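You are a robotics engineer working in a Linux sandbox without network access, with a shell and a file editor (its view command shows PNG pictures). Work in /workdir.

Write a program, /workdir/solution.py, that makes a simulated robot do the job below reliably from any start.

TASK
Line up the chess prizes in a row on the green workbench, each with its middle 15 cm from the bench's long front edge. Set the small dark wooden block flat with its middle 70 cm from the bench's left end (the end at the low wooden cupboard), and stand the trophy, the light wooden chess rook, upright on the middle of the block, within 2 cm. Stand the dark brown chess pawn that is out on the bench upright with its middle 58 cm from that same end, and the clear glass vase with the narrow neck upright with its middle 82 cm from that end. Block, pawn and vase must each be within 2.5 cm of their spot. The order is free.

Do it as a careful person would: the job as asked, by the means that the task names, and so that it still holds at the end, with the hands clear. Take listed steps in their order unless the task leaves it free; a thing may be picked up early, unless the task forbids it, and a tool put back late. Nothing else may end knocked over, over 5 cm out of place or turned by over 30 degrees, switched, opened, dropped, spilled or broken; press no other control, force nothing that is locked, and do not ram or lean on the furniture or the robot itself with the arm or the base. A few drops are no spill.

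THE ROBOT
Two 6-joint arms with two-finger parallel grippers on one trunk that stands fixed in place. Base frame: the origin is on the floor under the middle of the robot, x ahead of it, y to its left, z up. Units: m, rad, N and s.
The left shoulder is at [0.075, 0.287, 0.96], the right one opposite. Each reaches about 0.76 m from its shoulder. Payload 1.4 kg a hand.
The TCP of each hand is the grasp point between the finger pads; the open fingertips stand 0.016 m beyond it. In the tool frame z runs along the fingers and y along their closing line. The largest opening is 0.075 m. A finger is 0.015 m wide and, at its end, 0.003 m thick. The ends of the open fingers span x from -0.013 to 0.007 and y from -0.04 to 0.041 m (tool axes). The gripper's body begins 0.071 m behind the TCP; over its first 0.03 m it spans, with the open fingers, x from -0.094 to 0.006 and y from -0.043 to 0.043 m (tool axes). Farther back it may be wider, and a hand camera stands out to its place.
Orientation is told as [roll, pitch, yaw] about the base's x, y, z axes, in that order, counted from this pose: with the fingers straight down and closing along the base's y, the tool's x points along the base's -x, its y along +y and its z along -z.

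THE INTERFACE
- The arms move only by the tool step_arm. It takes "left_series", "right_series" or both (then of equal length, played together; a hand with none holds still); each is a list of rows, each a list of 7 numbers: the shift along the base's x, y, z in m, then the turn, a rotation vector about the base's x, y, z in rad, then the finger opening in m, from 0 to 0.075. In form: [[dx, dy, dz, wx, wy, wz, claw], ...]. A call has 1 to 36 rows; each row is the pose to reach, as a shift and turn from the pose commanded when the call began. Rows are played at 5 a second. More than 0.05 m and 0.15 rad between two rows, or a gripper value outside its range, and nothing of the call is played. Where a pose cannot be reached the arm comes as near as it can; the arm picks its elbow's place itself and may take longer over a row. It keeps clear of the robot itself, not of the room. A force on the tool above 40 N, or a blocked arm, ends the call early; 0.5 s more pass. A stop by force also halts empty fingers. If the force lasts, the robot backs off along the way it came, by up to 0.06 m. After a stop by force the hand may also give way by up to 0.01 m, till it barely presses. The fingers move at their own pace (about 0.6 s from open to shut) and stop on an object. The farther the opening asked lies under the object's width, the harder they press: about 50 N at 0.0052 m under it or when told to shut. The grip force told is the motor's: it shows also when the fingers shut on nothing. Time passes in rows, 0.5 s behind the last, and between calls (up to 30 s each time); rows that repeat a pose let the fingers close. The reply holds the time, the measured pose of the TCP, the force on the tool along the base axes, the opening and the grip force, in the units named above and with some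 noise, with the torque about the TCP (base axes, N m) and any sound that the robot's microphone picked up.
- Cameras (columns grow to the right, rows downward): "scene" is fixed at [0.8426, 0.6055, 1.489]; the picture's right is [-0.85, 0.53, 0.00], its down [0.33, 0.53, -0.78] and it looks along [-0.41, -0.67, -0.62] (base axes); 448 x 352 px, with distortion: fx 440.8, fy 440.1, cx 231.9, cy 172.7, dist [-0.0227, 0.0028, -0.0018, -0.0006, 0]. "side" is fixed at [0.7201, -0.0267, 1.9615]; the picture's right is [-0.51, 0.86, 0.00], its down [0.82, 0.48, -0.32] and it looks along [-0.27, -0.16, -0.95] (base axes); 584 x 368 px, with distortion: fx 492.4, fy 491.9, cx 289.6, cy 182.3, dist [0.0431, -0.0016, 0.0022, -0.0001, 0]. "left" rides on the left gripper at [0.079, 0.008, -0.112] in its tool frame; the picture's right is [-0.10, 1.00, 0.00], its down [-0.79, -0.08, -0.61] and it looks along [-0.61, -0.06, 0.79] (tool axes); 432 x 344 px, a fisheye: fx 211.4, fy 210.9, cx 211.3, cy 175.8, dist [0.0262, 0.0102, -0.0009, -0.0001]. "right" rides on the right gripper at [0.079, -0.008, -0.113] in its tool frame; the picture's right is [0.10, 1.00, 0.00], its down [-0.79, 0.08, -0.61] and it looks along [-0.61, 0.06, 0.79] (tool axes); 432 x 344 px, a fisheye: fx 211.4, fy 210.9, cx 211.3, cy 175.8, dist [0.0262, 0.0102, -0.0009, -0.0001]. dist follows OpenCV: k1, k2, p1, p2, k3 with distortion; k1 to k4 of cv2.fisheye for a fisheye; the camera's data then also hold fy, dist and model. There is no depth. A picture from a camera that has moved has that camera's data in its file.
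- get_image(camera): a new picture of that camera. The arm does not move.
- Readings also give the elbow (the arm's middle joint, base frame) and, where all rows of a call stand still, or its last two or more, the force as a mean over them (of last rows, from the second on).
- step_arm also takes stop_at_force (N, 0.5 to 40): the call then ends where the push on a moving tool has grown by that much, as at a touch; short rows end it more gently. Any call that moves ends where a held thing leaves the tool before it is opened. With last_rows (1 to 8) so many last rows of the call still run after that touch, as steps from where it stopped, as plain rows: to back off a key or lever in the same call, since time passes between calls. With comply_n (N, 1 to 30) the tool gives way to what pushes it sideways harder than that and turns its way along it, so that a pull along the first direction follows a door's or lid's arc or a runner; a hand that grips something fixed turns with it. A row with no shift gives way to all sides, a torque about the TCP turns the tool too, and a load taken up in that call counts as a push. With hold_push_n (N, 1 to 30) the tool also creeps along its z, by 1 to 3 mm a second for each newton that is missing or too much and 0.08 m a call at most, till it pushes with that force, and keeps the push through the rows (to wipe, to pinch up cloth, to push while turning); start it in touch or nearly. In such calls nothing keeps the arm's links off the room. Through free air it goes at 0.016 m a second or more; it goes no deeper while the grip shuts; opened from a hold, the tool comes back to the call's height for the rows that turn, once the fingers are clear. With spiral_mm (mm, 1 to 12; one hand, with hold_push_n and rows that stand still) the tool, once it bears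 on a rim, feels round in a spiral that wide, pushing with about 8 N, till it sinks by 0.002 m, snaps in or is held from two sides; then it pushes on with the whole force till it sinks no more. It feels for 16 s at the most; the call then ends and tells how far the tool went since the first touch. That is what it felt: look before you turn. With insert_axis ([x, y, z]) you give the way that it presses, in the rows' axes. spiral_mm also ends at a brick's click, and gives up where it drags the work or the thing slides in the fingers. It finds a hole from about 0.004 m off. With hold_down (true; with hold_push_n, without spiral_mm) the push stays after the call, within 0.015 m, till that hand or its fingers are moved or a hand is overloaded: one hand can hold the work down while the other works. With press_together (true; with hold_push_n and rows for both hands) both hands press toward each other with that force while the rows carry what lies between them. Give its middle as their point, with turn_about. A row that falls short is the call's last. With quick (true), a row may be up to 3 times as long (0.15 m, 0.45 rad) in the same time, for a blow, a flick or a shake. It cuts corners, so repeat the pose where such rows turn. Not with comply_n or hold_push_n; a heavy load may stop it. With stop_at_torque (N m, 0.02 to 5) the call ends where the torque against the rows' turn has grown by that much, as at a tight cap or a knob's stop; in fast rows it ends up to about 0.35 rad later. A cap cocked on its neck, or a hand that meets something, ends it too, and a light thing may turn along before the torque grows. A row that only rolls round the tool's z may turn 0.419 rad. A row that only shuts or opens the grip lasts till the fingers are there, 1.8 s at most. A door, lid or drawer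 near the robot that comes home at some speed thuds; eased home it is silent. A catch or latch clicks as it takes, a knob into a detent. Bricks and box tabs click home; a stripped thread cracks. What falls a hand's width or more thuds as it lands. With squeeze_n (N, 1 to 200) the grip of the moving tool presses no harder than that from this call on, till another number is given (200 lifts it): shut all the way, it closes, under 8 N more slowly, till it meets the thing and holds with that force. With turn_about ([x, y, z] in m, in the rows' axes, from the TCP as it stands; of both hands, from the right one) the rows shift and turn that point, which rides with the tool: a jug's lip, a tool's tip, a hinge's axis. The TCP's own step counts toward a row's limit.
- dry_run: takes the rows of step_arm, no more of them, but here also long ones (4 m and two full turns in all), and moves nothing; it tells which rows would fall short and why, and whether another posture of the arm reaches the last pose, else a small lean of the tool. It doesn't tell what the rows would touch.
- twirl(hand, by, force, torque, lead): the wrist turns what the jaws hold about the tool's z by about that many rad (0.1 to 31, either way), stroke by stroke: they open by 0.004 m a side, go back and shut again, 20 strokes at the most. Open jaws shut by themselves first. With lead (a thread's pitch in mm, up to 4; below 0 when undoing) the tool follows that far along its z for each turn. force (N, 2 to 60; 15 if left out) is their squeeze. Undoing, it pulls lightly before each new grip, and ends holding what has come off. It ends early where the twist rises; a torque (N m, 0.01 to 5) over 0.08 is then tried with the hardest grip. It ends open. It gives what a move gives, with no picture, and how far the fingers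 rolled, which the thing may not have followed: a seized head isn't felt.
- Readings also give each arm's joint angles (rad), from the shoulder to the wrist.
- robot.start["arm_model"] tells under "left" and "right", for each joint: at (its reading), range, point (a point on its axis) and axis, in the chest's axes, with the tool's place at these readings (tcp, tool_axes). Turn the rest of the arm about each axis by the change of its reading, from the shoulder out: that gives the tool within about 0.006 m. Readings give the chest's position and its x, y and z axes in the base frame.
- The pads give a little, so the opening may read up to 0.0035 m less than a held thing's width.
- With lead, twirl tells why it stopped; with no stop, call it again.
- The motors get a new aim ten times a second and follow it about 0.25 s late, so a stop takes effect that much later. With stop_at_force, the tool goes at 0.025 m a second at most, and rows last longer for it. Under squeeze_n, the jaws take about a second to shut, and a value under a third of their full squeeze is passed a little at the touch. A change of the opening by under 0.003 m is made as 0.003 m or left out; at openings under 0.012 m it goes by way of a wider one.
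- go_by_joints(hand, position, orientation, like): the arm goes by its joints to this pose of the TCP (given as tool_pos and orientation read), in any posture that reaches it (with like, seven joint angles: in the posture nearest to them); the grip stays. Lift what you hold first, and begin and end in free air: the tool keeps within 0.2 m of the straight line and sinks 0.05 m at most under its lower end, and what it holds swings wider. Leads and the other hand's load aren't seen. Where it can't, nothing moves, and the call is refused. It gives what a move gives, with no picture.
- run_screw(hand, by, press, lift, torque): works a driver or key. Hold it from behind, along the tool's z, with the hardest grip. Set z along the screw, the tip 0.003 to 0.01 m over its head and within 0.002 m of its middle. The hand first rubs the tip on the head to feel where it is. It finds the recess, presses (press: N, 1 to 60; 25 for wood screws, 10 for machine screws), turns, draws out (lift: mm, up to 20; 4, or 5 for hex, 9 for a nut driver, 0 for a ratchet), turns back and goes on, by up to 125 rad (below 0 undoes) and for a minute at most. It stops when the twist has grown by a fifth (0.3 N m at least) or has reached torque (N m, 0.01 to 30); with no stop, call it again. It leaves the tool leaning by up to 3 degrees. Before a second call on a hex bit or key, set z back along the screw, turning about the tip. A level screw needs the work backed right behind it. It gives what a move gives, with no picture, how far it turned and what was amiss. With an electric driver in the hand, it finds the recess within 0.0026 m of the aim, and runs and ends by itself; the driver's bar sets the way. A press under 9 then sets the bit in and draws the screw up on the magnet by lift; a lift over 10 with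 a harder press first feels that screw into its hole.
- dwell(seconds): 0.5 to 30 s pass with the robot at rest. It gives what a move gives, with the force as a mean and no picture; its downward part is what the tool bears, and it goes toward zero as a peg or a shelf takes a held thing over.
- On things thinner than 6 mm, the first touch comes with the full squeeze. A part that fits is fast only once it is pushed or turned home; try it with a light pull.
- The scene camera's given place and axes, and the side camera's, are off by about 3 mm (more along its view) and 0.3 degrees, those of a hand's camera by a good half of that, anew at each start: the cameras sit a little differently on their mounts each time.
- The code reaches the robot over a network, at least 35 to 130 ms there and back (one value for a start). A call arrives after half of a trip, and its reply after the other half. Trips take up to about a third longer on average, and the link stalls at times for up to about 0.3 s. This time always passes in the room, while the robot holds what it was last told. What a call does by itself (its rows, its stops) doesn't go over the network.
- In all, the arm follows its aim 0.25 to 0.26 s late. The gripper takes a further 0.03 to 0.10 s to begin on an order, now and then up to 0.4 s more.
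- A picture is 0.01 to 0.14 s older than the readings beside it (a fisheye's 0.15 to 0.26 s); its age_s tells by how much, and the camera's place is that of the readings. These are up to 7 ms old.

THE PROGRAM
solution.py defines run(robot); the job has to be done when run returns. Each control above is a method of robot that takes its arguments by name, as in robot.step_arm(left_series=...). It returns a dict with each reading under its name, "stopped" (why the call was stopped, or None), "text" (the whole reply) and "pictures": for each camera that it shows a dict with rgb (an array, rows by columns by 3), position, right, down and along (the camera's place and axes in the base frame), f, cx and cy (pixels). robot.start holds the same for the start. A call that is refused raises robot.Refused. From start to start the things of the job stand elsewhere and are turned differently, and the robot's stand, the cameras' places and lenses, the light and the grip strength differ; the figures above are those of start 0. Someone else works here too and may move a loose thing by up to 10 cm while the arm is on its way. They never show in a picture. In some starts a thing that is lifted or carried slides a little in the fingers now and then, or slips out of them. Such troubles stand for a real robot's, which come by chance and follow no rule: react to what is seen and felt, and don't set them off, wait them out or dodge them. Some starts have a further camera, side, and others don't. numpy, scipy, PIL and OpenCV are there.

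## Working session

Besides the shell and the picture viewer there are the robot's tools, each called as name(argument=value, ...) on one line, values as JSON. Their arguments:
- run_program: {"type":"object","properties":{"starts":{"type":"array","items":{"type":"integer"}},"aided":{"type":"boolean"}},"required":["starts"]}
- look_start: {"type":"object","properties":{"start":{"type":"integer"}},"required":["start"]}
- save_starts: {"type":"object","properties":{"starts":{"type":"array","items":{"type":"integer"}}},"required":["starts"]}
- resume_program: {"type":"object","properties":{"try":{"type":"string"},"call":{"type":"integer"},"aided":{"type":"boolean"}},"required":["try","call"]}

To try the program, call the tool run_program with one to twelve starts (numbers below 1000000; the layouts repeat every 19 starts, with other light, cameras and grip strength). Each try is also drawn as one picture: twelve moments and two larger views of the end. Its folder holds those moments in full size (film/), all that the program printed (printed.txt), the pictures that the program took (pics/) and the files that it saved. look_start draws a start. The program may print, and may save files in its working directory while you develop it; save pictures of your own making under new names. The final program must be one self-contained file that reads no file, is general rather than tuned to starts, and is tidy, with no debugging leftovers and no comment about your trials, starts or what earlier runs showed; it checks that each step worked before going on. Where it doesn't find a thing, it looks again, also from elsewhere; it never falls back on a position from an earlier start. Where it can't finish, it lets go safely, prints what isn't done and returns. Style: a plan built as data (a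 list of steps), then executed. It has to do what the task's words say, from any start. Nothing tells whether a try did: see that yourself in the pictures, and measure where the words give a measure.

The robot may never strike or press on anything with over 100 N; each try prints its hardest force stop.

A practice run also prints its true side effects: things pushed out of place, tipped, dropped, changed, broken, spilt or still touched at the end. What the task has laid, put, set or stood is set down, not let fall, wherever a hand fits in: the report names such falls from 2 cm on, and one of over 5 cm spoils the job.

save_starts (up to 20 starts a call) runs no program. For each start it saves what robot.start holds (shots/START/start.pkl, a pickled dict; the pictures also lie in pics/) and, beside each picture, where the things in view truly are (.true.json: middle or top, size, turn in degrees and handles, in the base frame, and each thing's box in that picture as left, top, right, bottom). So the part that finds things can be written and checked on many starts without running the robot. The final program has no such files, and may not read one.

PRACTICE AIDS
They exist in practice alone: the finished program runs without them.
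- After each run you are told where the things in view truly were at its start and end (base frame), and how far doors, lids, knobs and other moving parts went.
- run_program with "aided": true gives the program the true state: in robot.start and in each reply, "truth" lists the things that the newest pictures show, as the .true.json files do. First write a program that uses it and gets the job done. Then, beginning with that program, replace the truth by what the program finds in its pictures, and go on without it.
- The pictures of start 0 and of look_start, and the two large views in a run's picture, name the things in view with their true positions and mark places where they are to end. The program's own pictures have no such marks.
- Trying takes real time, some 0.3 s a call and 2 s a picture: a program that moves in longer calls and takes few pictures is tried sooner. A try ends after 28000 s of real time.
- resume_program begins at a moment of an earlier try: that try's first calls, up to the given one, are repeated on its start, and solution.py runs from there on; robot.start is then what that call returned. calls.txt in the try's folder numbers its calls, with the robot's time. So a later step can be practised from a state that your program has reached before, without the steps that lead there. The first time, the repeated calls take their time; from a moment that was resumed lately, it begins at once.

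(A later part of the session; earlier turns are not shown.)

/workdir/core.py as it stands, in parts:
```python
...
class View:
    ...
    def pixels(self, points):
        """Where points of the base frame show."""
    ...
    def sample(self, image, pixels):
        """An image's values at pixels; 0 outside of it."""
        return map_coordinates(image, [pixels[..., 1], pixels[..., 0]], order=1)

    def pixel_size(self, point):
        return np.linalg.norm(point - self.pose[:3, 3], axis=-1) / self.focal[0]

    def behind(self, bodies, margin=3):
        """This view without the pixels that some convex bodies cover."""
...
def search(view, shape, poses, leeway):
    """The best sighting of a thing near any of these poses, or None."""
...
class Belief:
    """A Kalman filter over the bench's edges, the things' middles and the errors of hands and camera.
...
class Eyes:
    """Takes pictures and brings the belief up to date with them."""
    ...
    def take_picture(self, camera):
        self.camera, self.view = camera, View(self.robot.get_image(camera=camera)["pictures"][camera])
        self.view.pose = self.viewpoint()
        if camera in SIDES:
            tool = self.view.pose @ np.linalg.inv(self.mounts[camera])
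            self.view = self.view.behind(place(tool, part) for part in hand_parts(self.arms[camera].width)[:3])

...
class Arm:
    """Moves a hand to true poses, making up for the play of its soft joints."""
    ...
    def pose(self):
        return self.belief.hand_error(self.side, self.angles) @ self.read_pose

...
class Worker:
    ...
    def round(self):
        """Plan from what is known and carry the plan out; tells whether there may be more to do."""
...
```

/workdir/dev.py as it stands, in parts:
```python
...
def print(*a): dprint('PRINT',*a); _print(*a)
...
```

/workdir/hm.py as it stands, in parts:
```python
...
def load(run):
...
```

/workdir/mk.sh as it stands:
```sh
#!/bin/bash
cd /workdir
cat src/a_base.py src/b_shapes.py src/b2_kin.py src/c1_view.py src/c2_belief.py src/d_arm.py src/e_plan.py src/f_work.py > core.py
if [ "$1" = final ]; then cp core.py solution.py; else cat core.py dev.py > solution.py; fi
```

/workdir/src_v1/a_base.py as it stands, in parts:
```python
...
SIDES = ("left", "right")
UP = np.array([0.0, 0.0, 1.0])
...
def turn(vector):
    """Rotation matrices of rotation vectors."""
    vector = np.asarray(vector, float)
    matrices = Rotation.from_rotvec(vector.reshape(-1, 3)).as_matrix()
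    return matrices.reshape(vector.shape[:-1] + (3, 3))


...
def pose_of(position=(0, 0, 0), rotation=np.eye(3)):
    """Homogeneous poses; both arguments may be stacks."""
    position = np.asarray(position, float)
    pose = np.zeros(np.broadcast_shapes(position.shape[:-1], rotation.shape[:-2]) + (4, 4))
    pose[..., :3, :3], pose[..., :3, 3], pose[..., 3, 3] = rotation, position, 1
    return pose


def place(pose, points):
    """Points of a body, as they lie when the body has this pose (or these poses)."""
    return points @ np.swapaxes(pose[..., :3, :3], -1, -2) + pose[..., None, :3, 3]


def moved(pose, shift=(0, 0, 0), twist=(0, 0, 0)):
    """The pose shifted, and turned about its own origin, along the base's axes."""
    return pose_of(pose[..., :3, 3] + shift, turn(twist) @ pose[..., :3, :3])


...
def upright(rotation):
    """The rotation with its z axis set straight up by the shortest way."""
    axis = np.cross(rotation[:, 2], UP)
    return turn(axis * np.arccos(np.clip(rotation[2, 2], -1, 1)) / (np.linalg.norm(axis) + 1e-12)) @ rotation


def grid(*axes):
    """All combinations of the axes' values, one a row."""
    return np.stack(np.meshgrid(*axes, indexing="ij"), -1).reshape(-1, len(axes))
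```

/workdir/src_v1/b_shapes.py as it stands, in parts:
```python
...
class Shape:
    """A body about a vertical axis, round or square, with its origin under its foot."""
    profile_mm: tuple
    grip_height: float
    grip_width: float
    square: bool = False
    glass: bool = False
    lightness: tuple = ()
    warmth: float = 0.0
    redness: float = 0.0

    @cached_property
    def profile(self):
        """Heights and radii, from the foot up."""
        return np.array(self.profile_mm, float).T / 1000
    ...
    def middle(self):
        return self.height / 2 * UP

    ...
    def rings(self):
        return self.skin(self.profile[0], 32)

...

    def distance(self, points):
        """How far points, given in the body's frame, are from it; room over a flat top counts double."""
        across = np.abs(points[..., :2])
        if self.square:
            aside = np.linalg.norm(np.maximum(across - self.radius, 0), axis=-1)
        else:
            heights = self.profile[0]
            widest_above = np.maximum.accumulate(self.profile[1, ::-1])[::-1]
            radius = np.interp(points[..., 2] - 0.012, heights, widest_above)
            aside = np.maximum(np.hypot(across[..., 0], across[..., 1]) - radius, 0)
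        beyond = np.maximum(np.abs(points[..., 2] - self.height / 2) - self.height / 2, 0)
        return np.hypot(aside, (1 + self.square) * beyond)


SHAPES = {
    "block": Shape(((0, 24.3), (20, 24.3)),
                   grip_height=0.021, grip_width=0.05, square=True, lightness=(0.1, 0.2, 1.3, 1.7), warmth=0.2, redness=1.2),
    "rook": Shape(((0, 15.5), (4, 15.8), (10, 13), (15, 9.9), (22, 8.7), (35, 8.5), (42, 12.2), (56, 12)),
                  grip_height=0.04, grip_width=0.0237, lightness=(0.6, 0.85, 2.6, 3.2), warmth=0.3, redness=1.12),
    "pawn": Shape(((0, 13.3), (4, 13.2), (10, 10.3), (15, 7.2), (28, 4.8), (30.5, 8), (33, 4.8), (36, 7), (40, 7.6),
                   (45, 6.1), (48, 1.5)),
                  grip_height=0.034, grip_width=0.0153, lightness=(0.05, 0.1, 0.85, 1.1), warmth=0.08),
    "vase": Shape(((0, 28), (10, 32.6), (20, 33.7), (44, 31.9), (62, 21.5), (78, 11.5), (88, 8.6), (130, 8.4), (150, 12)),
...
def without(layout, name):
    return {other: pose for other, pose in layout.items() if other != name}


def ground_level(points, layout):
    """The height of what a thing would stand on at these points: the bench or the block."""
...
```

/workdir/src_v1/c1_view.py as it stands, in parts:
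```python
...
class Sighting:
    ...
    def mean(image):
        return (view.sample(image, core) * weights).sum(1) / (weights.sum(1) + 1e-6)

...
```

View /workdir/v/p.png

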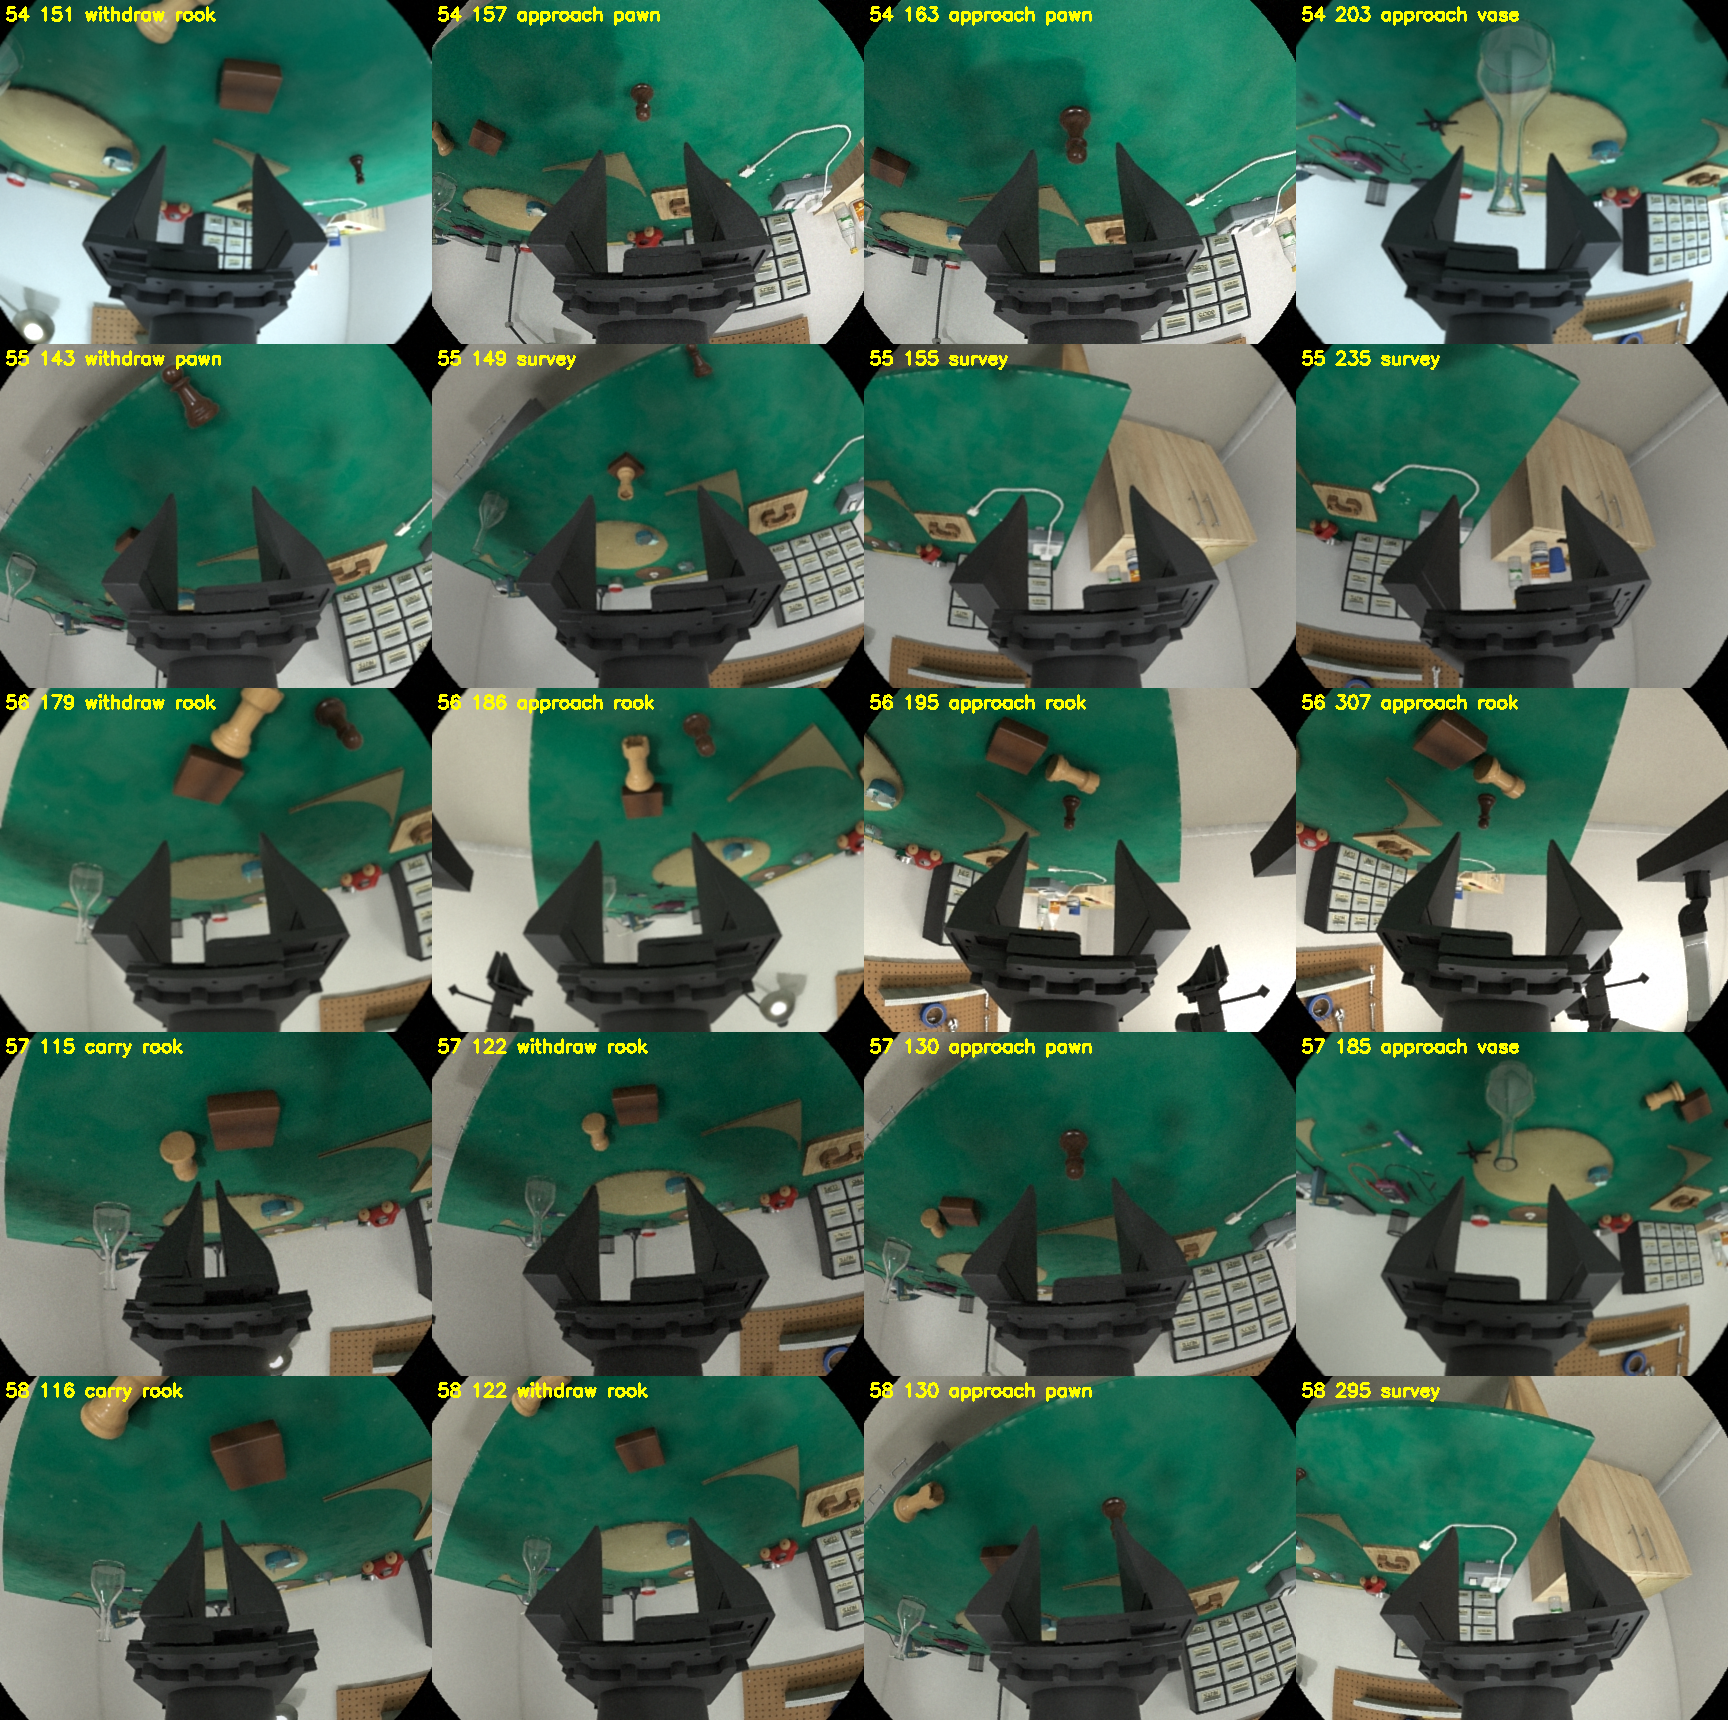

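```bash
cd /workdir; python - <<'E'
import re
def sub(f,a,b,n=1):
    s=open('src/'+f).read(); assert s.count(a)>=1,(f,a); open('src/'+f,'w').write(s.replace(a,b) if n==0 else s.replace(a,b,n))
sub('a_base.py','''def grid(*axes):''','''def tipped(tilt, heading):
    """Rotations that tilt the z axis from straight up toward a heading."""
    return turn(np.multiply.outer(heading, UP)) @ turn(np.multiply.outer(tilt, [0, 1, 0]))


def lies(pose):
    return pose[2, 2] < 0.7


def grid(*axes):''')
sub('b_shapes.py','''    square: bool = False
''','''    fallen_tilt: float = 0.0
    square: bool = False
''')
sub('b_shapes.py','''    def distance(self, points):''','''    def lowest(self, poses):
        return place(poses, self.rings[:, ::4].reshape(-1, 3))[..., 2].min(-1)

    def resting(self, spots, rotations):
        """The poses in which the body, so turned, touches the ground with its middle over the spots."""
        turned = pose_of(-rotations @ self.middle, rotations)
        return moved(turned, spots - np.multiply.outer(self.lowest(turned), UP))

    def at_rest(self, rotation):
        """How the body comes to rest from about this rotation: upright, or fallen on its side."""
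        if self.fallen_tilt and lies(rotation):
            return tipped(self.fallen_tilt, np.arctan2(rotation[1, 2], rotation[0, 2]))
        return upright(rotation)

    def distance(self, points):''')
sub('b_shapes.py','grip_width=0.0237, ','grip_width=0.0237, fallen_tilt=1.63, ')
sub('b_shapes.py','grip_width=0.0153, ','grip_width=0.0153, fallen_tilt=1.73, ')
E
./mk.sh
cat > ly2.py <<'E'
# upright against lying matches on recorded pictures
import sys,pickle,types,time
exec(open('core.py').read())
TN={'rook':'chess rook','pawn':'chess pawn'}
def cands(E,name):
    self=E; shape, others = SHAPES[name], without(self.belief.layout, name)
    view = self.view.behind(place(pose, SHAPES[other].cloud) for other, pose in without(others, "block").items())
    bench, eye = self.belief.bench(), view.pose[:3, 3]
    feet = place(bench, grid(np.arange(0, self.depth, 0.005), np.arange(-0.65, 0.65, 0.005) - bench[1, 3], [0]))
    feet[:, 2] = ground_level(feet, others)
    feet = feet[(shape.radius > 4 * view.pixel_size(feet)) & (view.sample(self.view.usable, view.pixels(feet)) > 0)
                & (np.linalg.norm(feet - eye, axis=1) < np.maximum(3 * (eye[2] - feet[:, 2]), 0.3))]
    out=[search(view,shape,pose_of(feet),[.02,.02,.02,.04,.04,.001])]
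    f=feet[view.sample(view.cover,view.pixels(feet+.8*shape.radius*UP))>.5]
    for h0 in (0,90,180,270):
        R=tipped(shape.fallen_tilt,np.radians(np.arange(h0,h0+90,22.5)))
        out.append(search(view,shape,shape.resting(f[:,None],R).reshape(-1,4,4),[.02,.02,.02,.04,.04,.3]))
    return out
rows=[]
for run_ in sys.argv[2:]:
    L=pickle.load(open(run_+'/log.pkl','rb')); st=L[0][1]; b=Belief(st); rb=types.SimpleNamespace(start=st); arms={s:Arm(rb,s,b) for s in SIDES}; E=Eyes(rb,b,arms); th={}; done=set()
    for n,(tag,r) in enumerate(L):
        for t in r.get('truth') or []: th[t['name']]=t
        if 'left_tool_pos' in r:
            for a in arms.values(): a.reply=r
        if '_pose' not in r or '_grip' in r: continue
        (c,p),=r['pictures'].items(); b.state,b.spread,b.rotations,es=r['_belief']
        if 'front' not in es: continue
        rb.get_image=lambda camera:r; E.take_picture(c)
        for name in TN:
            t=th.get(TN[name])
            if not t: continue
            key=(name,c,tuple(np.round(E.view.pose[:3,3],2)),tuple(np.round(t['centre'],2)))
            if key in done: continue
            done.add(key); t0=time.time(); o=cands(E,name)
            f=lambda s:(0,0,0) if s is None else (s.match,np.linalg.norm(place(s.pose,SHAPES[name].middle[None])[0]-t['centre']),np.degrees(np.arctan2(s.pose[1,2],s.pose[0,2])))
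            rows.append((run_,n,tag,c,name,t.get('tilt',0),np.linalg.norm(E.view.pose[:3,3]-t['centre']),[f(s) for s in o],time.time()-t0))
pickle.dump(rows,open(sys.argv[1],'wb'))
E
export OMP_NUM_THREADS=1; (time python ly2.py lyA.pkl runs/013_start5[45678]) 2>&1 | tail -5 & (time python ly2.py lyB.pkl runs/012_start*) 2>&1 | tail -5; wait
```

```text
real	3m53.521s
user	3m51.501s
sys	0m0.300s

real	6m6.480s
user	6m3.508s
sys	0m0.678s
```

```bash
cd /workdir; cat > ly3.py <<'E'
import pickle,numpy as np
A=pickle.load(open('lyA.pkl','rb')); B=pickle.load(open('lyB.pkl','rb'))
print('time',np.mean([r[-1] for r in A+B]),max(r[-1] for r in A+B))
print('LYING truth')
for r in A:
    if r[5]>80 and max(s[0] for s in r[7])>.45:
        print(r[0][-2:],r[1],r[2][:14].ljust(14),r[3][0],r[4],'d%.2f'%r[6],'up %.2f(%d)'%(r[7][0][0],r[7][0][1]*1000),' '.join('%.2f(%d,%d)'%(m,e*1000,h) for m,e,h in sorted(r[7][1:])[::-1][:3]))
U=[r for r in A+B if r[5]<5]
print('UPRIGHT truth',len(U))
for r in U:
    m=max(r[7][1:])
    if m[0]>.7 and m[0]>r[7][0][0]-.02: print(r[0][-2:],r[1],r[2][:14].ljust(14),r[3][0],r[4],'d%.2f'%r[6],'up %.2f(%d)'%(r[7][0][0],r[7][0][1]*1000),'%.2f(%d,%d)'%(m[0],m[1]*1000,m[2]))
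E
python ly3.py > v/ly3.txt; grep -n truth v/ly3.txt; wc -l v/ly3.txt; awk '/UPRIGHT/{exit}1' v/ly3.txt | head -120
```

```text
2:LYING truth
173:UPRIGHT truth 1584
258 v/ly3.txt
time 0.3165210301390128 0.509819746017456
LYING truth
54 151 withdraw rook  r rook d0.16 up 0.69(6) 0.91(7,159) 0.59(14,-19) 0.57(14,-18)
54 153 withdraw rook  r rook d0.23 up 0.11(78) 0.94(9,160) 0.94(9,160) 0.61(25,-18)
54 155 survey         s rook d1.18 up 0.00(0) 0.92(5,159) 0.92(5,160) 0.73(16,-19)
54 157 approach pawn  l rook d0.42 up 0.18(27) 0.91(5,160) 0.91(5,159) 0.82(9,-22)
54 159 approach pawn  l rook d0.41 up 0.37(50) 0.57(25,-77) 0.55(23,96) 0.53(3,157)
54 165 approach pawn  l rook d0.38 up 0.00(0) 0.69(83,45) 0.00(0,0) 0.00(0,0)
54 189 withdraw pawn  l rook d0.28 up 0.00(0) 0.93(6,160) 0.93(6,159) 0.73(3,-21)
54 191 withdraw pawn  l rook d0.33 up 0.33(111) 0.99(4,159) 0.99(3,158) 0.75(3,-22)
54 195 approach vase  r rook d0.30 up 0.00(0) 0.84(18,161) 0.82(16,161) 0.69(21,-17)
54 197 approach vase  r rook d0.28 up 0.00(0) 0.67(21,160) 0.51(23,-15) 0.50(24,-16)
54 199 approach vase  r rook d0.26 up 0.00(93) 0.65(15,164) 0.56(16,160) 0.44(18,-18)
54 229 withdraw vase  r rook d0.24 up 0.00(0) 0.72(7,161) 0.50(8,-18) 0.48(10,-15)
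54 231 withdraw vase  r rook d0.29 up 0.00(0) 0.76(10,161) 0.55(8,-15) 0.54(9,-16)
54 235 approach vase  r rook d0.30 up 0.00(0) 0.85(17,161) 0.85(17,161) 0.46(25,-17)
54 237 approach vase  r rook d0.28 up 0.00(0) 0.79(10,161) 0.78(10,162) 0.53(13,-14)
54 239 approach vase  r rook d0.26 up 0.00(0) 0.79(8,161) 0.76(8,161) 0.51(10,-15)
54 241 approach vase  r rook d0.24 up 0.00(100) 0.68(15,161) 0.66(16,158) 0.65(14,-17)
54 243 approach vase  r rook d0.22 up 0.00(69) 0.73(5,158) 0.73(10,162) 0.55(9,-16)
54 265 withdraw vase  r rook d0.23 up 0.00(0) 0.76(6,168) 0.76(6,169) 0.57(8,-3)
54 267 withdraw vase  r rook d0.30 up 0.00(0) 0.88(7,169) 0.88(7,170) 0.61(8,-5)
55 143 withdraw pawn  l pawn d0.16 up 0.44(25) 0.89(11,-174) 0.87(10,-174) 0.60(192,-74)
55 145 withdraw pawn  l pawn d0.23 up 0.67(31) 0.90(11,-174) 0.61(222,113) 0.49(201,-30)
55 149 survey         l pawn d0.31 up 0.58(34) 1.00(13,-175) 1.00(14,-175) 0.56(207,-74)
55 151 survey         l pawn d0.33 up 0.60(46) 0.94(9,-175) 0.64(186,-78) 0.61(214,112)
55 153 survey         l pawn d0.41 up 0.33(194) 0.90(10,-176) 0.66(185,-79) 0.55(174,12)
55 158 survey         r pawn d0.44 up 0.52(243) 0.72(222,89) 0.66(242,7) 0.61(227,-53)
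55 160 survey         r pawn d0.58 up 0.52(18) 0.73(23,72) 0.71(13,74) 0.59(227,-81)
55 166 survey         l pawn d0.40 up 0.36(199) 0.87(10,-175) 0.66(214,-81) 0.50(203,-165)
55 168 survey         l pawn d0.29 up 0.41(195) 0.95(11,-174) 0.55(236,-4) 0.53(215,109)
55 171 survey         r pawn d0.37 up 0.54(206) 0.72(222,-55) 0.71(217,88) 0.66(206,23)
55 173 survey         r pawn d0.53 up 0.40(246) 0.60(231,33) 0.58(226,-81) 0.58(245,-179)
55 175 survey         r pawn d0.64 up 0.30(248) 0.52(248,-162) 0.38(254,72) 0.29(245,18)
55 179 approach vase  r pawn d0.59 up 0.38(241) 0.70(226,-83) 0.67(216,38) 0.51(222,106)
55 181 approach vase  r pawn d0.58 up 0.36(240) 0.68(225,-83) 0.65(217,38) 0.47(245,-157)
55 183 approach vase  r pawn d0.57 up 0.35(240) 0.65(226,-84) 0.63(226,-84) 0.60(233,32)
55 185 approach vase  r pawn d0.56 up 0.33(243) 0.67(198,72) 0.65(225,-85) 0.63(225,-84)
55 187 approach vase  r pawn d0.55 up 0.27(240) 0.67(213,43) 0.65(198,74) 0.63(224,-85)
55 214 withdraw vase  r pawn d0.51 up 0.31(245) 0.58(227,-83) 0.55(252,77) 0.48(239,87)
55 216 withdraw vase  r pawn d0.55 up 0.35(242) 0.88(7,-174) 0.87(7,-176) 0.60(236,28)
55 222 survey         l pawn d0.33 up 0.53(50) 0.94(11,-175) 0.61(191,-79) 0.52(206,-172)
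55 229 survey         r pawn d0.43 up 0.48(242) 0.71(226,-56) 0.66(242,6) 0.58(241,-156)
55 231 survey         r pawn d0.58 up 0.53(18) 0.59(19,70) 0.59(225,105) 0.54(227,-82)
55 237 survey         l pawn d0.40 up 0.38(200) 0.87(10,-175) 0.69(195,-81) 0.53(203,-169)
55 242 survey         r pawn d0.37 up 0.54(207) 0.68(223,-53) 0.68(218,88) 0.65(207,24)
55 246 survey         r pawn d0.64 up 0.33(244) 0.55(255,11) 0.50(252,8) 0.49(249,86)
55 250 approach vase  r pawn d0.53 up 0.38(239) 0.60(219,31) 0.57(225,-82) 0.52(220,106)
55 252 approach vase  r pawn d0.52 up 0.38(243) 0.60(234,27) 0.55(227,-81) 0.50(225,106)
55 254 approach vase  r pawn d0.51 up 0.33(243) 0.60(235,31) 0.54(226,-82) 0.50(245,86)
55 256 approach vase  r pawn d0.49 up 0.09(235) 0.67(219,39) 0.58(226,-82) 0.45(248,88)
55 258 approach vase  r pawn d0.48 up 0.35(248) 0.68(196,72) 0.60(233,34) 0.55(226,-83)
55 261 approach vase  r pawn d0.49 up 0.23(235) 0.67(219,41) 0.60(227,-83) 0.58(248,84)
55 281 withdraw vase  r pawn d0.42 up 0.36(231) 0.74(11,-177) 0.72(10,-177) 0.59(254,13)
55 283 withdraw vase  r pawn d0.46 up 0.44(224) 0.70(253,8) 0.66(230,96) 0.59(246,-159)
55 298 survey         r pawn d0.58 up 0.48(20) 0.61(226,-82) 0.58(233,24) 0.55(224,105)
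55 306 survey         l pawn d0.29 up 0.37(196) 0.98(11,-174) 0.56(221,111) 0.52(220,-58)
56 179 withdraw rook  l rook d0.17 up 0.33(51) 0.94(11,120) 0.69(15,-57) 0.30(68,-132)
56 181 withdraw rook  l rook d0.24 up 0.39(39) 0.97(11,120) 0.69(14,-59) 0.30(70,-133)
56 183 survey         s rook d1.29 up 0.83(17) 0.83(9,120) 0.49(56,-77) 0.43(77,83)
56 186 approach rook  l rook d0.22 up 0.80(12) 0.97(9,118) 0.56(11,-64) 0.34(85,-103)
56 189 withdraw rook  l rook d0.25 up 0.79(16) 0.97(9,119) 0.58(10,-63) 0.45(115,27)
56 191 withdraw rook  l rook d0.33 up 0.78(25) 0.96(12,119) 0.56(11,-59) 0.50(118,-149)
56 195 approach rook  r rook d0.25 up 0.07(116) 0.94(6,118) 0.67(6,-57) 0.46(61,37)
56 197 approach rook  r rook d0.22 up 0.12(101) 0.95(8,118) 0.68(7,-58) 0.25(76,69)
56 199 approach rook  r rook d0.20 up 0.08(35) 0.92(8,118) 0.65(7,-58) 0.32(40,58)
56 204 withdraw rook  r rook d0.29 up 0.26(92) 0.94(8,117) 0.67(8,-58) 0.47(63,36)
56 208 survey         l rook d0.36 up 0.42(40) 0.93(17,121) 0.66(18,-58) 0.35(105,-145)
56 210 survey         l rook d0.43 up 0.68(16) 0.91(20,120) 0.66(12,-62) 0.40(99,175)
56 212 survey         l rook d0.53 up 0.62(35) 0.88(27,118) 0.70(12,-65) 0.56(52,48)
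56 217 survey         r rook d0.40 up 0.50(73) 1.00(11,119) 0.79(13,-57) 0.42(80,-6)
56 219 survey         r rook d0.50 up 0.15(27) 0.84(7,117) 0.67(7,-61) 0.46(77,66)
56 223 approach rook  r rook d0.25 up 0.22(29) 0.96(6,118) 0.62(5,-59) 0.34(27,-144)
56 225 approach rook  r rook d0.22 up 0.20(30) 0.98(7,118) 0.56(6,-60) 0.29(74,69)
56 227 approach rook  r rook d0.20 up 0.16(31) 0.94(8,118) 0.63(6,-60) 0.39(3,151)
56 230 withdraw rook  r rook d0.22 up 0.15(28) 0.99(10,118) 0.64(8,-61) 0.31(50,90)
56 232 withdraw rook  r rook d0.30 up 0.14(23) 0.98(9,117) 0.66(7,-60) 0.32(76,-105)
56 236 survey         l rook d0.35 up 0.44(40) 0.93(16,120) 0.63(17,-59) 0.31(72,-129)
56 238 survey         l rook d0.42 up 0.69(14) 0.85(20,120) 0.67(12,-63) 0.39(99,174)
56 240 survey         l rook d0.53 up 0.58(34) 0.80(33,118) 0.72(12,-65) 0.56(53,50)
56 245 survey         r rook d0.40 up 0.57(72) 0.99(12,118) 0.78(15,-57) 0.42(80,-6)
56 247 survey         r rook d0.50 up 0.20(23) 0.87(7,116) 0.71(7,-62) 0.68(6,-67)
56 255 approach rook  r rook d0.20 up 0.22(37) 0.88(8,119) 0.52(6,-60) 0.32(74,70)
56 258 withdraw rook  r rook d0.22 up 0.15(30) 0.98(9,118) 0.59(8,-61) 0.36(57,94)
56 264 survey         l rook d0.35 up 0.44(39) 0.92(16,120) 0.63(18,-59) 0.28(73,-130)
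56 279 approach rook  r rook d0.25 up 0.20(28) 1.00(7,118) 0.63(5,-60) 0.32(72,69)
56 288 withdraw rook  r rook d0.29 up 0.14(24) 0.98(9,117) 0.60(7,-60) 0.36(22,-142)
56 316 withdraw rook  r rook d0.29 up 0.15(26) 0.98(9,117) 0.65(6,-61) 0.36(20,-140)
56 385 survey         r rook d0.40 up 0.55(73) 0.99(12,119) 0.81(15,-57) 0.53(75,33)
56 419 approach rook  r rook d0.24 up 0.16(31) 0.98(7,118) 0.67(5,-61) 0.36(73,70)
57 120 withdraw rook  l rook d0.24 up 0.20(49) 0.99(3,-35) 0.65(18,141) 0.46(53,-95)
57 122 withdraw rook  l rook d0.30 up 0.69(29) 1.00(3,-35) 0.64(17,141) 0.41(55,-99)
57 124 survey         s rook d1.12 up 0.55(69) 1.00(16,-35) 1.00(17,-34) 0.86(18,147)
57 126 approach pawn  l rook d0.41 up 0.00(110) 0.99(2,-35) 0.66(21,145) 0.47(124,75)
57 128 approach pawn  l rook d0.39 up 0.24(60) 0.95(4,-36) 0.63(21,147) 0.50(91,73)
57 130 approach pawn  l rook d0.38 up 0.32(43) 0.90(3,-36) 0.54(164,86) 0.52(34,152)
57 132 approach pawn  l rook d0.36 up 0.34(24) 0.80(3,-36) 0.54(19,148) 0.52(100,-85)
57 134 approach pawn  l rook d0.35 up 0.00(0) 0.89(11,-39) 0.57(7,145) 0.55(94,-85)
57 150 withdraw pawn  l rook d0.30 up 0.30(77) 0.99(0,-35) 0.58(15,145) 0.43(65,-100)
57 152 withdraw pawn  l rook d0.35 up 0.12(115) 1.00(5,-36) 0.56(8,142) 0.44(66,-98)
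57 154 survey         s rook d1.12 up 0.56(69) 0.97(17,-33) 0.96(17,-34) 0.85(16,148)
57 156 approach pawn  l rook d0.37 up 0.00(119) 1.00(4,-36) 0.65(9,142) 0.47(65,-98)
57 158 approach pawn  l rook d0.35 up 0.00(115) 0.98(4,-36) 0.53(17,147) 0.43(79,-95)
57 160 approach pawn  l rook d0.34 up 0.23(58) 1.00(2,-36) 0.56(15,145) 0.48(90,75)
57 162 approach pawn  l rook d0.32 up 0.30(39) 0.87(3,-35) 0.54(25,150) 0.47(144,86)
57 164 approach pawn  l rook d0.31 up 0.24(49) 0.82(3,-36) 0.79(3,-35) 0.53(91,-85)
57 179 withdraw pawn  l rook d0.29 up 0.29(24) 0.90(0,-35) 0.58(20,149) 0.45(101,74)
57 181 withdraw pawn  l rook d0.34 up 0.01(117) 0.98(4,-36) 0.57(12,144) 0.47(64,-97)
57 185 approach vase  r rook d0.37 up 0.49(41) 0.86(13,-35) 0.72(11,144) 0.51(43,-105)
57 187 approach vase  r rook d0.35 up 0.60(31) 0.87(8,-35) 0.63(3,142) 0.48(40,-105)
57 189 approach vase  r rook d0.33 up 0.53(27) 0.88(4,-37) 0.67(1,139) 0.53(34,-105)
57 191 approach vase  r rook d0.31 up 0.48(33) 0.83(2,-36) 0.62(2,140) 0.49(28,-107)
57 193 approach vase  r rook d0.29 up 0.10(24) 0.80(5,-36) 0.77(7,-34) 0.71(13,134)
57 224 withdraw vase  r rook d0.30 up 0.48(40) 0.88(6,-37) 0.84(6,-36) 0.66(1,133)
57 226 withdraw vase  r rook d0.35 up 0.41(36) 0.88(11,-36) 0.73(12,142) 0.52(33,75)
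57 228 survey         s rook d1.12 up 0.57(46) 1.00(16,-34) 1.00(15,-33) 0.90(14,148)
57 230 approach vase  r rook d0.36 up 0.42(27) 0.89(11,-36) 0.69(12,144) 0.54(32,75)
57 232 approach vase  r rook d0.34 up 0.44(47) 0.89(9,-35) 0.71(10,145) 0.54(31,75)
57 234 approach vase  r rook d0.31 up 0.50(36) 0.87(8,-36) 0.69(9,145) 0.47(33,-104)
57 236 approach vase  r rook d0.29 up 0.55(28) 0.90(7,-35) 0.88(8,-34) 0.61(5,142)
```

```bash
cd /workdir; sed -n '121,258p' v/ly3.txt | awk 'NR<53{ if (NR%3==0) print; next} {print}'
```

```text
57 269 withdraw vase  r rook d0.25 up 0.08(66) 0.91(12,-36) 0.74(18,142) 0.53(32,73)
58 122 withdraw rook  l rook d0.23 up 0.58(14) 0.91(2,82) 0.89(2,82) 0.80(5,-92)
58 128 approach pawn  l rook d0.27 up 0.72(7) 0.98(3,84) 0.98(3,84) 0.61(4,-96)
58 139 approach pawn  l rook d0.30 up 0.72(1) 0.90(4,82) 0.89(4,82) 0.64(3,-95)
58 148 approach rook  l rook d0.25 up 0.00(0) 1.00(2,84) 1.00(1,84) 0.68(5,-94)
58 155 withdraw rook  l rook d0.23 up 0.00(0) 1.00(1,84) 0.99(1,84) 0.67(4,-94)
58 163 survey         l rook d0.40 up 0.72(27) 1.00(4,83) 1.00(4,83) 0.71(11,-95)
58 176 approach vase  r rook d0.41 up 0.20(135) 0.55(120,-2) 0.50(126,-36) 0.46(144,119)
58 220 approach rook  l rook d0.24 up 0.00(0) 0.99(2,83) 0.99(1,83) 0.71(5,-94)
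58 227 withdraw rook  l rook d0.22 up 0.00(0) 0.99(1,84) 0.99(1,83) 0.68(5,-94)
58 248 approach rook  l rook d0.24 up 0.00(0) 1.00(2,83) 1.00(2,83) 0.71(5,-93)
58 276 approach rook  l rook d0.24 up 0.00(0) 1.00(2,83) 1.00(2,83) 0.68(6,-94)
58 308 approach rook  l rook d0.19 up 0.00(0) 0.99(0,84) 0.99(0,84) 0.68(3,-93)
58 339 withdraw rook  l rook d0.22 up 0.00(0) 0.99(2,84) 0.99(2,84) 0.67(5,-95)
58 369 withdraw rook  l rook d0.29 up 0.00(0) 1.00(2,84) 1.00(2,84) 0.71(5,-94)
58 421 withdraw vase  r rook d0.26 up 0.69(5) 0.88(5,82) 0.86(4,83) 0.66(8,-92)
58 434 withdraw rook  l rook d0.22 up 0.00(0) 0.99(2,84) 0.99(1,84) 0.68(5,-94)
UPRIGHT truth 1584
54 5 survey         l rook d0.44 up 0.92(5) 0.90(22,135)
54 18 survey         s rook d1.14 up 0.91(8) 0.92(22,138)
54 40 withdraw block r rook d0.27 up 0.63(7) 0.75(15,-168)
54 231 withdraw vase  r pawn d0.44 up 0.78(5) 0.81(107,51)
55 9 survey         l pawn d0.38 up 1.00(11) 0.98(18,-68)
55 56 approach rook  r pawn d0.33 up 0.97(7) 0.95(44,73)
55 91 approach rook  r rook d0.17 up 0.78(9) 0.78(35,17)
56 9 survey         l rook d0.49 up 0.62(10) 0.76(24,-72)
56 9 survey         l pawn d0.40 up 1.00(12) 0.98(15,-29)
56 150 approach rook  l pawn d0.29 up 0.19(102) 0.90(45,-8)
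56 152 approach rook  l pawn d0.27 up 0.26(94) 0.89(44,-8)
56 210 survey         l pawn d0.41 up 0.99(12) 0.99(13,-38)
56 238 survey         l pawn d0.40 up 0.99(12) 0.99(13,-39)
57 122 withdraw rook  l pawn d0.22 up 0.63(196) 0.74(186,-42)
57 185 approach vase  r pawn d0.51 up 0.62(111) 0.74(161,71)
57 187 approach vase  r pawn d0.49 up 0.51(100) 0.79(162,72)
57 224 withdraw vase  r pawn d0.45 up 0.47(6) 0.74(149,72)
57 234 approach vase  r pawn d0.46 up 0.72(2) 0.93(40,76)
57 236 approach vase  r pawn d0.44 up 0.48(100) 0.78(161,73)
58 18 survey         s rook d1.58 up 0.84(6) 0.86(21,93)
58 130 approach pawn  l pawn d0.21 up 0.73(2) 0.88(155,-36)
58 152 approach rook  l pawn d0.24 up 0.97(0) 0.97(43,16)
58 167 survey         l pawn d0.52 up 0.60(9) 0.80(37,-55)
58 214 withdraw vase  r pawn d0.50 up 0.81(9) 0.92(32,78)
58 224 approach rook  l pawn d0.25 up 0.49(1) 0.81(51,21)
58 267 survey         l pawn d0.52 up 0.62(3) 0.84(34,-55)
58 336 approach rook  l pawn d0.25 up 0.86(2) 0.92(40,17)
58 392 approach vase  r pawn d0.50 up 0.71(7) 0.96(33,79)
58 421 withdraw vase  r pawn d0.41 up 0.95(3) 0.94(52,77)
58 431 approach rook  l pawn d0.25 up 0.56(1) 0.90(52,20)
40 5 survey         l pawn d0.39 up 1.00(14) 1.00(14,27)
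40 7 survey         l pawn d0.38 up 0.98(4) 0.97(9,-8)
40 18 survey         s rook d1.02 up 1.00(4) 1.00(8,-93)
40 18 survey         s pawn d0.84 up 1.00(5) 0.98(30,-86)
40 134 survey         s pawn d0.90 up 1.00(8) 0.98(18,-87)
40 178 survey         l rook d0.44 up 0.80(1) 0.85(27,-50)
41 84 approach rook  r pawn d0.36 up 0.32(193) 0.76(172,50)
41 131 approach pawn  l rook d0.26 up 0.35(13) 0.86(30,-42)
41 162 approach vase  r pawn d0.45 up 0.83(1) 0.88(20,71)
41 164 approach vase  r pawn d0.44 up 0.41(146) 0.72(169,42)
41 203 survey         l pawn d0.36 up 1.00(0) 1.00(16,-1)
42 7 survey         l pawn d0.37 up 1.00(4) 0.99(16,1)
42 14 survey         r pawn d0.57 up 0.96(39) 0.94(79,56)
42 35 approach block l rook d0.10 up 0.71(2) 0.71(36,-115)
42 158 approach vase  r pawn d0.56 up 0.34(152) 0.70(176,77)
42 197 survey         l pawn d0.38 up 1.00(4) 0.99(7,9)
44 18 survey         s pawn d0.88 up 0.99(7) 0.99(19,-75)
44 81 withdraw block r pawn d0.33 up 0.93(3) 0.92(50,78)
44 130 survey         s rook d0.99 up 0.84(2) 0.90(8,-70)
44 163 survey         s pawn d0.92 up 0.98(2) 0.98(7,-69)
44 213 survey         l pawn d0.38 up 1.00(1) 0.99(6,8)
46 11 survey         l pawn d0.43 up 0.82(9) 0.95(40,-63)
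46 53 withdraw block r pawn d0.36 up 0.70(2) 0.85(38,81)
46 139 approach vase  r rook d0.41 up 0.79(9) 0.77(11,-108)
46 189 survey         r pawn d0.43 up 0.76(6) 0.85(37,43)
47 9 survey         l pawn d0.38 up 1.00(4) 0.98(13,-46)
47 79 approach rook  r pawn d0.43 up 0.15(228) 0.73(60,90)
47 204 survey         r pawn d0.43 up 0.83(3) 0.93(27,47)
48 7 survey         l pawn d0.36 up 1.00(3) 0.99(18,8)
48 9 survey         l pawn d0.38 up 1.00(4) 1.00(11,-30)
48 181 survey         l rook d0.37 up 0.82(4) 0.84(18,-28)
48 181 survey         l pawn d0.36 up 1.00(2) 0.99(14,0)
49 9 survey         l pawn d0.38 up 1.00(8) 1.00(13,-42)
50 7 survey         l rook d0.55 up 0.58(5) 0.74(20,-72)
50 182 approach vase  r rook d0.36 up 0.78(3) 0.80(16,57)
50 188 approach vase  r pawn d0.40 up 0.93(8) 0.92(54,72)
51 5 survey         l pawn d0.40 up 1.00(26) 0.99(27,41)
51 9 survey         l rook d0.52 up 0.62(4) 0.79(36,-70)
51 9 survey         l pawn d0.37 up 1.00(9) 1.00(20,-31)
51 60 approach rook  l pawn d0.33 up 0.22(205) 0.72(352,-26)
51 62 approach rook  l pawn d0.31 up 0.13(301) 0.72(354,-29)
51 64 approach rook  l rook d0.18 up 0.61(17) 0.78(1,147)
51 64 approach rook  l pawn d0.29 up 0.35(187) 0.76(312,-16)
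51 66 approach rook  l pawn d0.29 up 0.28(195) 0.81(319,-14)
51 185 survey         r rook d0.37 up 0.81(6) 0.79(13,27)
52 18 survey         s pawn d0.92 up 0.99(10) 0.97(9,-143)
52 70 survey         s rook d1.02 up 1.00(3) 0.98(14,-128)
52 83 approach rook  r rook d0.15 up 0.82(2) 0.81(37,47)
52 111 survey         s rook d0.94 up 0.81(4) 0.85(14,-131)
52 145 survey         s pawn d0.90 up 1.00(7) 0.99(13,-136)
52 191 survey         r pawn d0.43 up 0.87(4) 0.91(27,46)
53 7 survey         l rook d0.57 up 0.83(3) 0.89(36,-71)
53 7 survey         l pawn d0.38 up 1.00(7) 1.00(15,-58)
53 14 survey         r pawn d0.36 up 1.00(20) 1.00(30,59)
53 79 approach rook  r pawn d0.34 up 0.97(3) 0.96(51,72)
```

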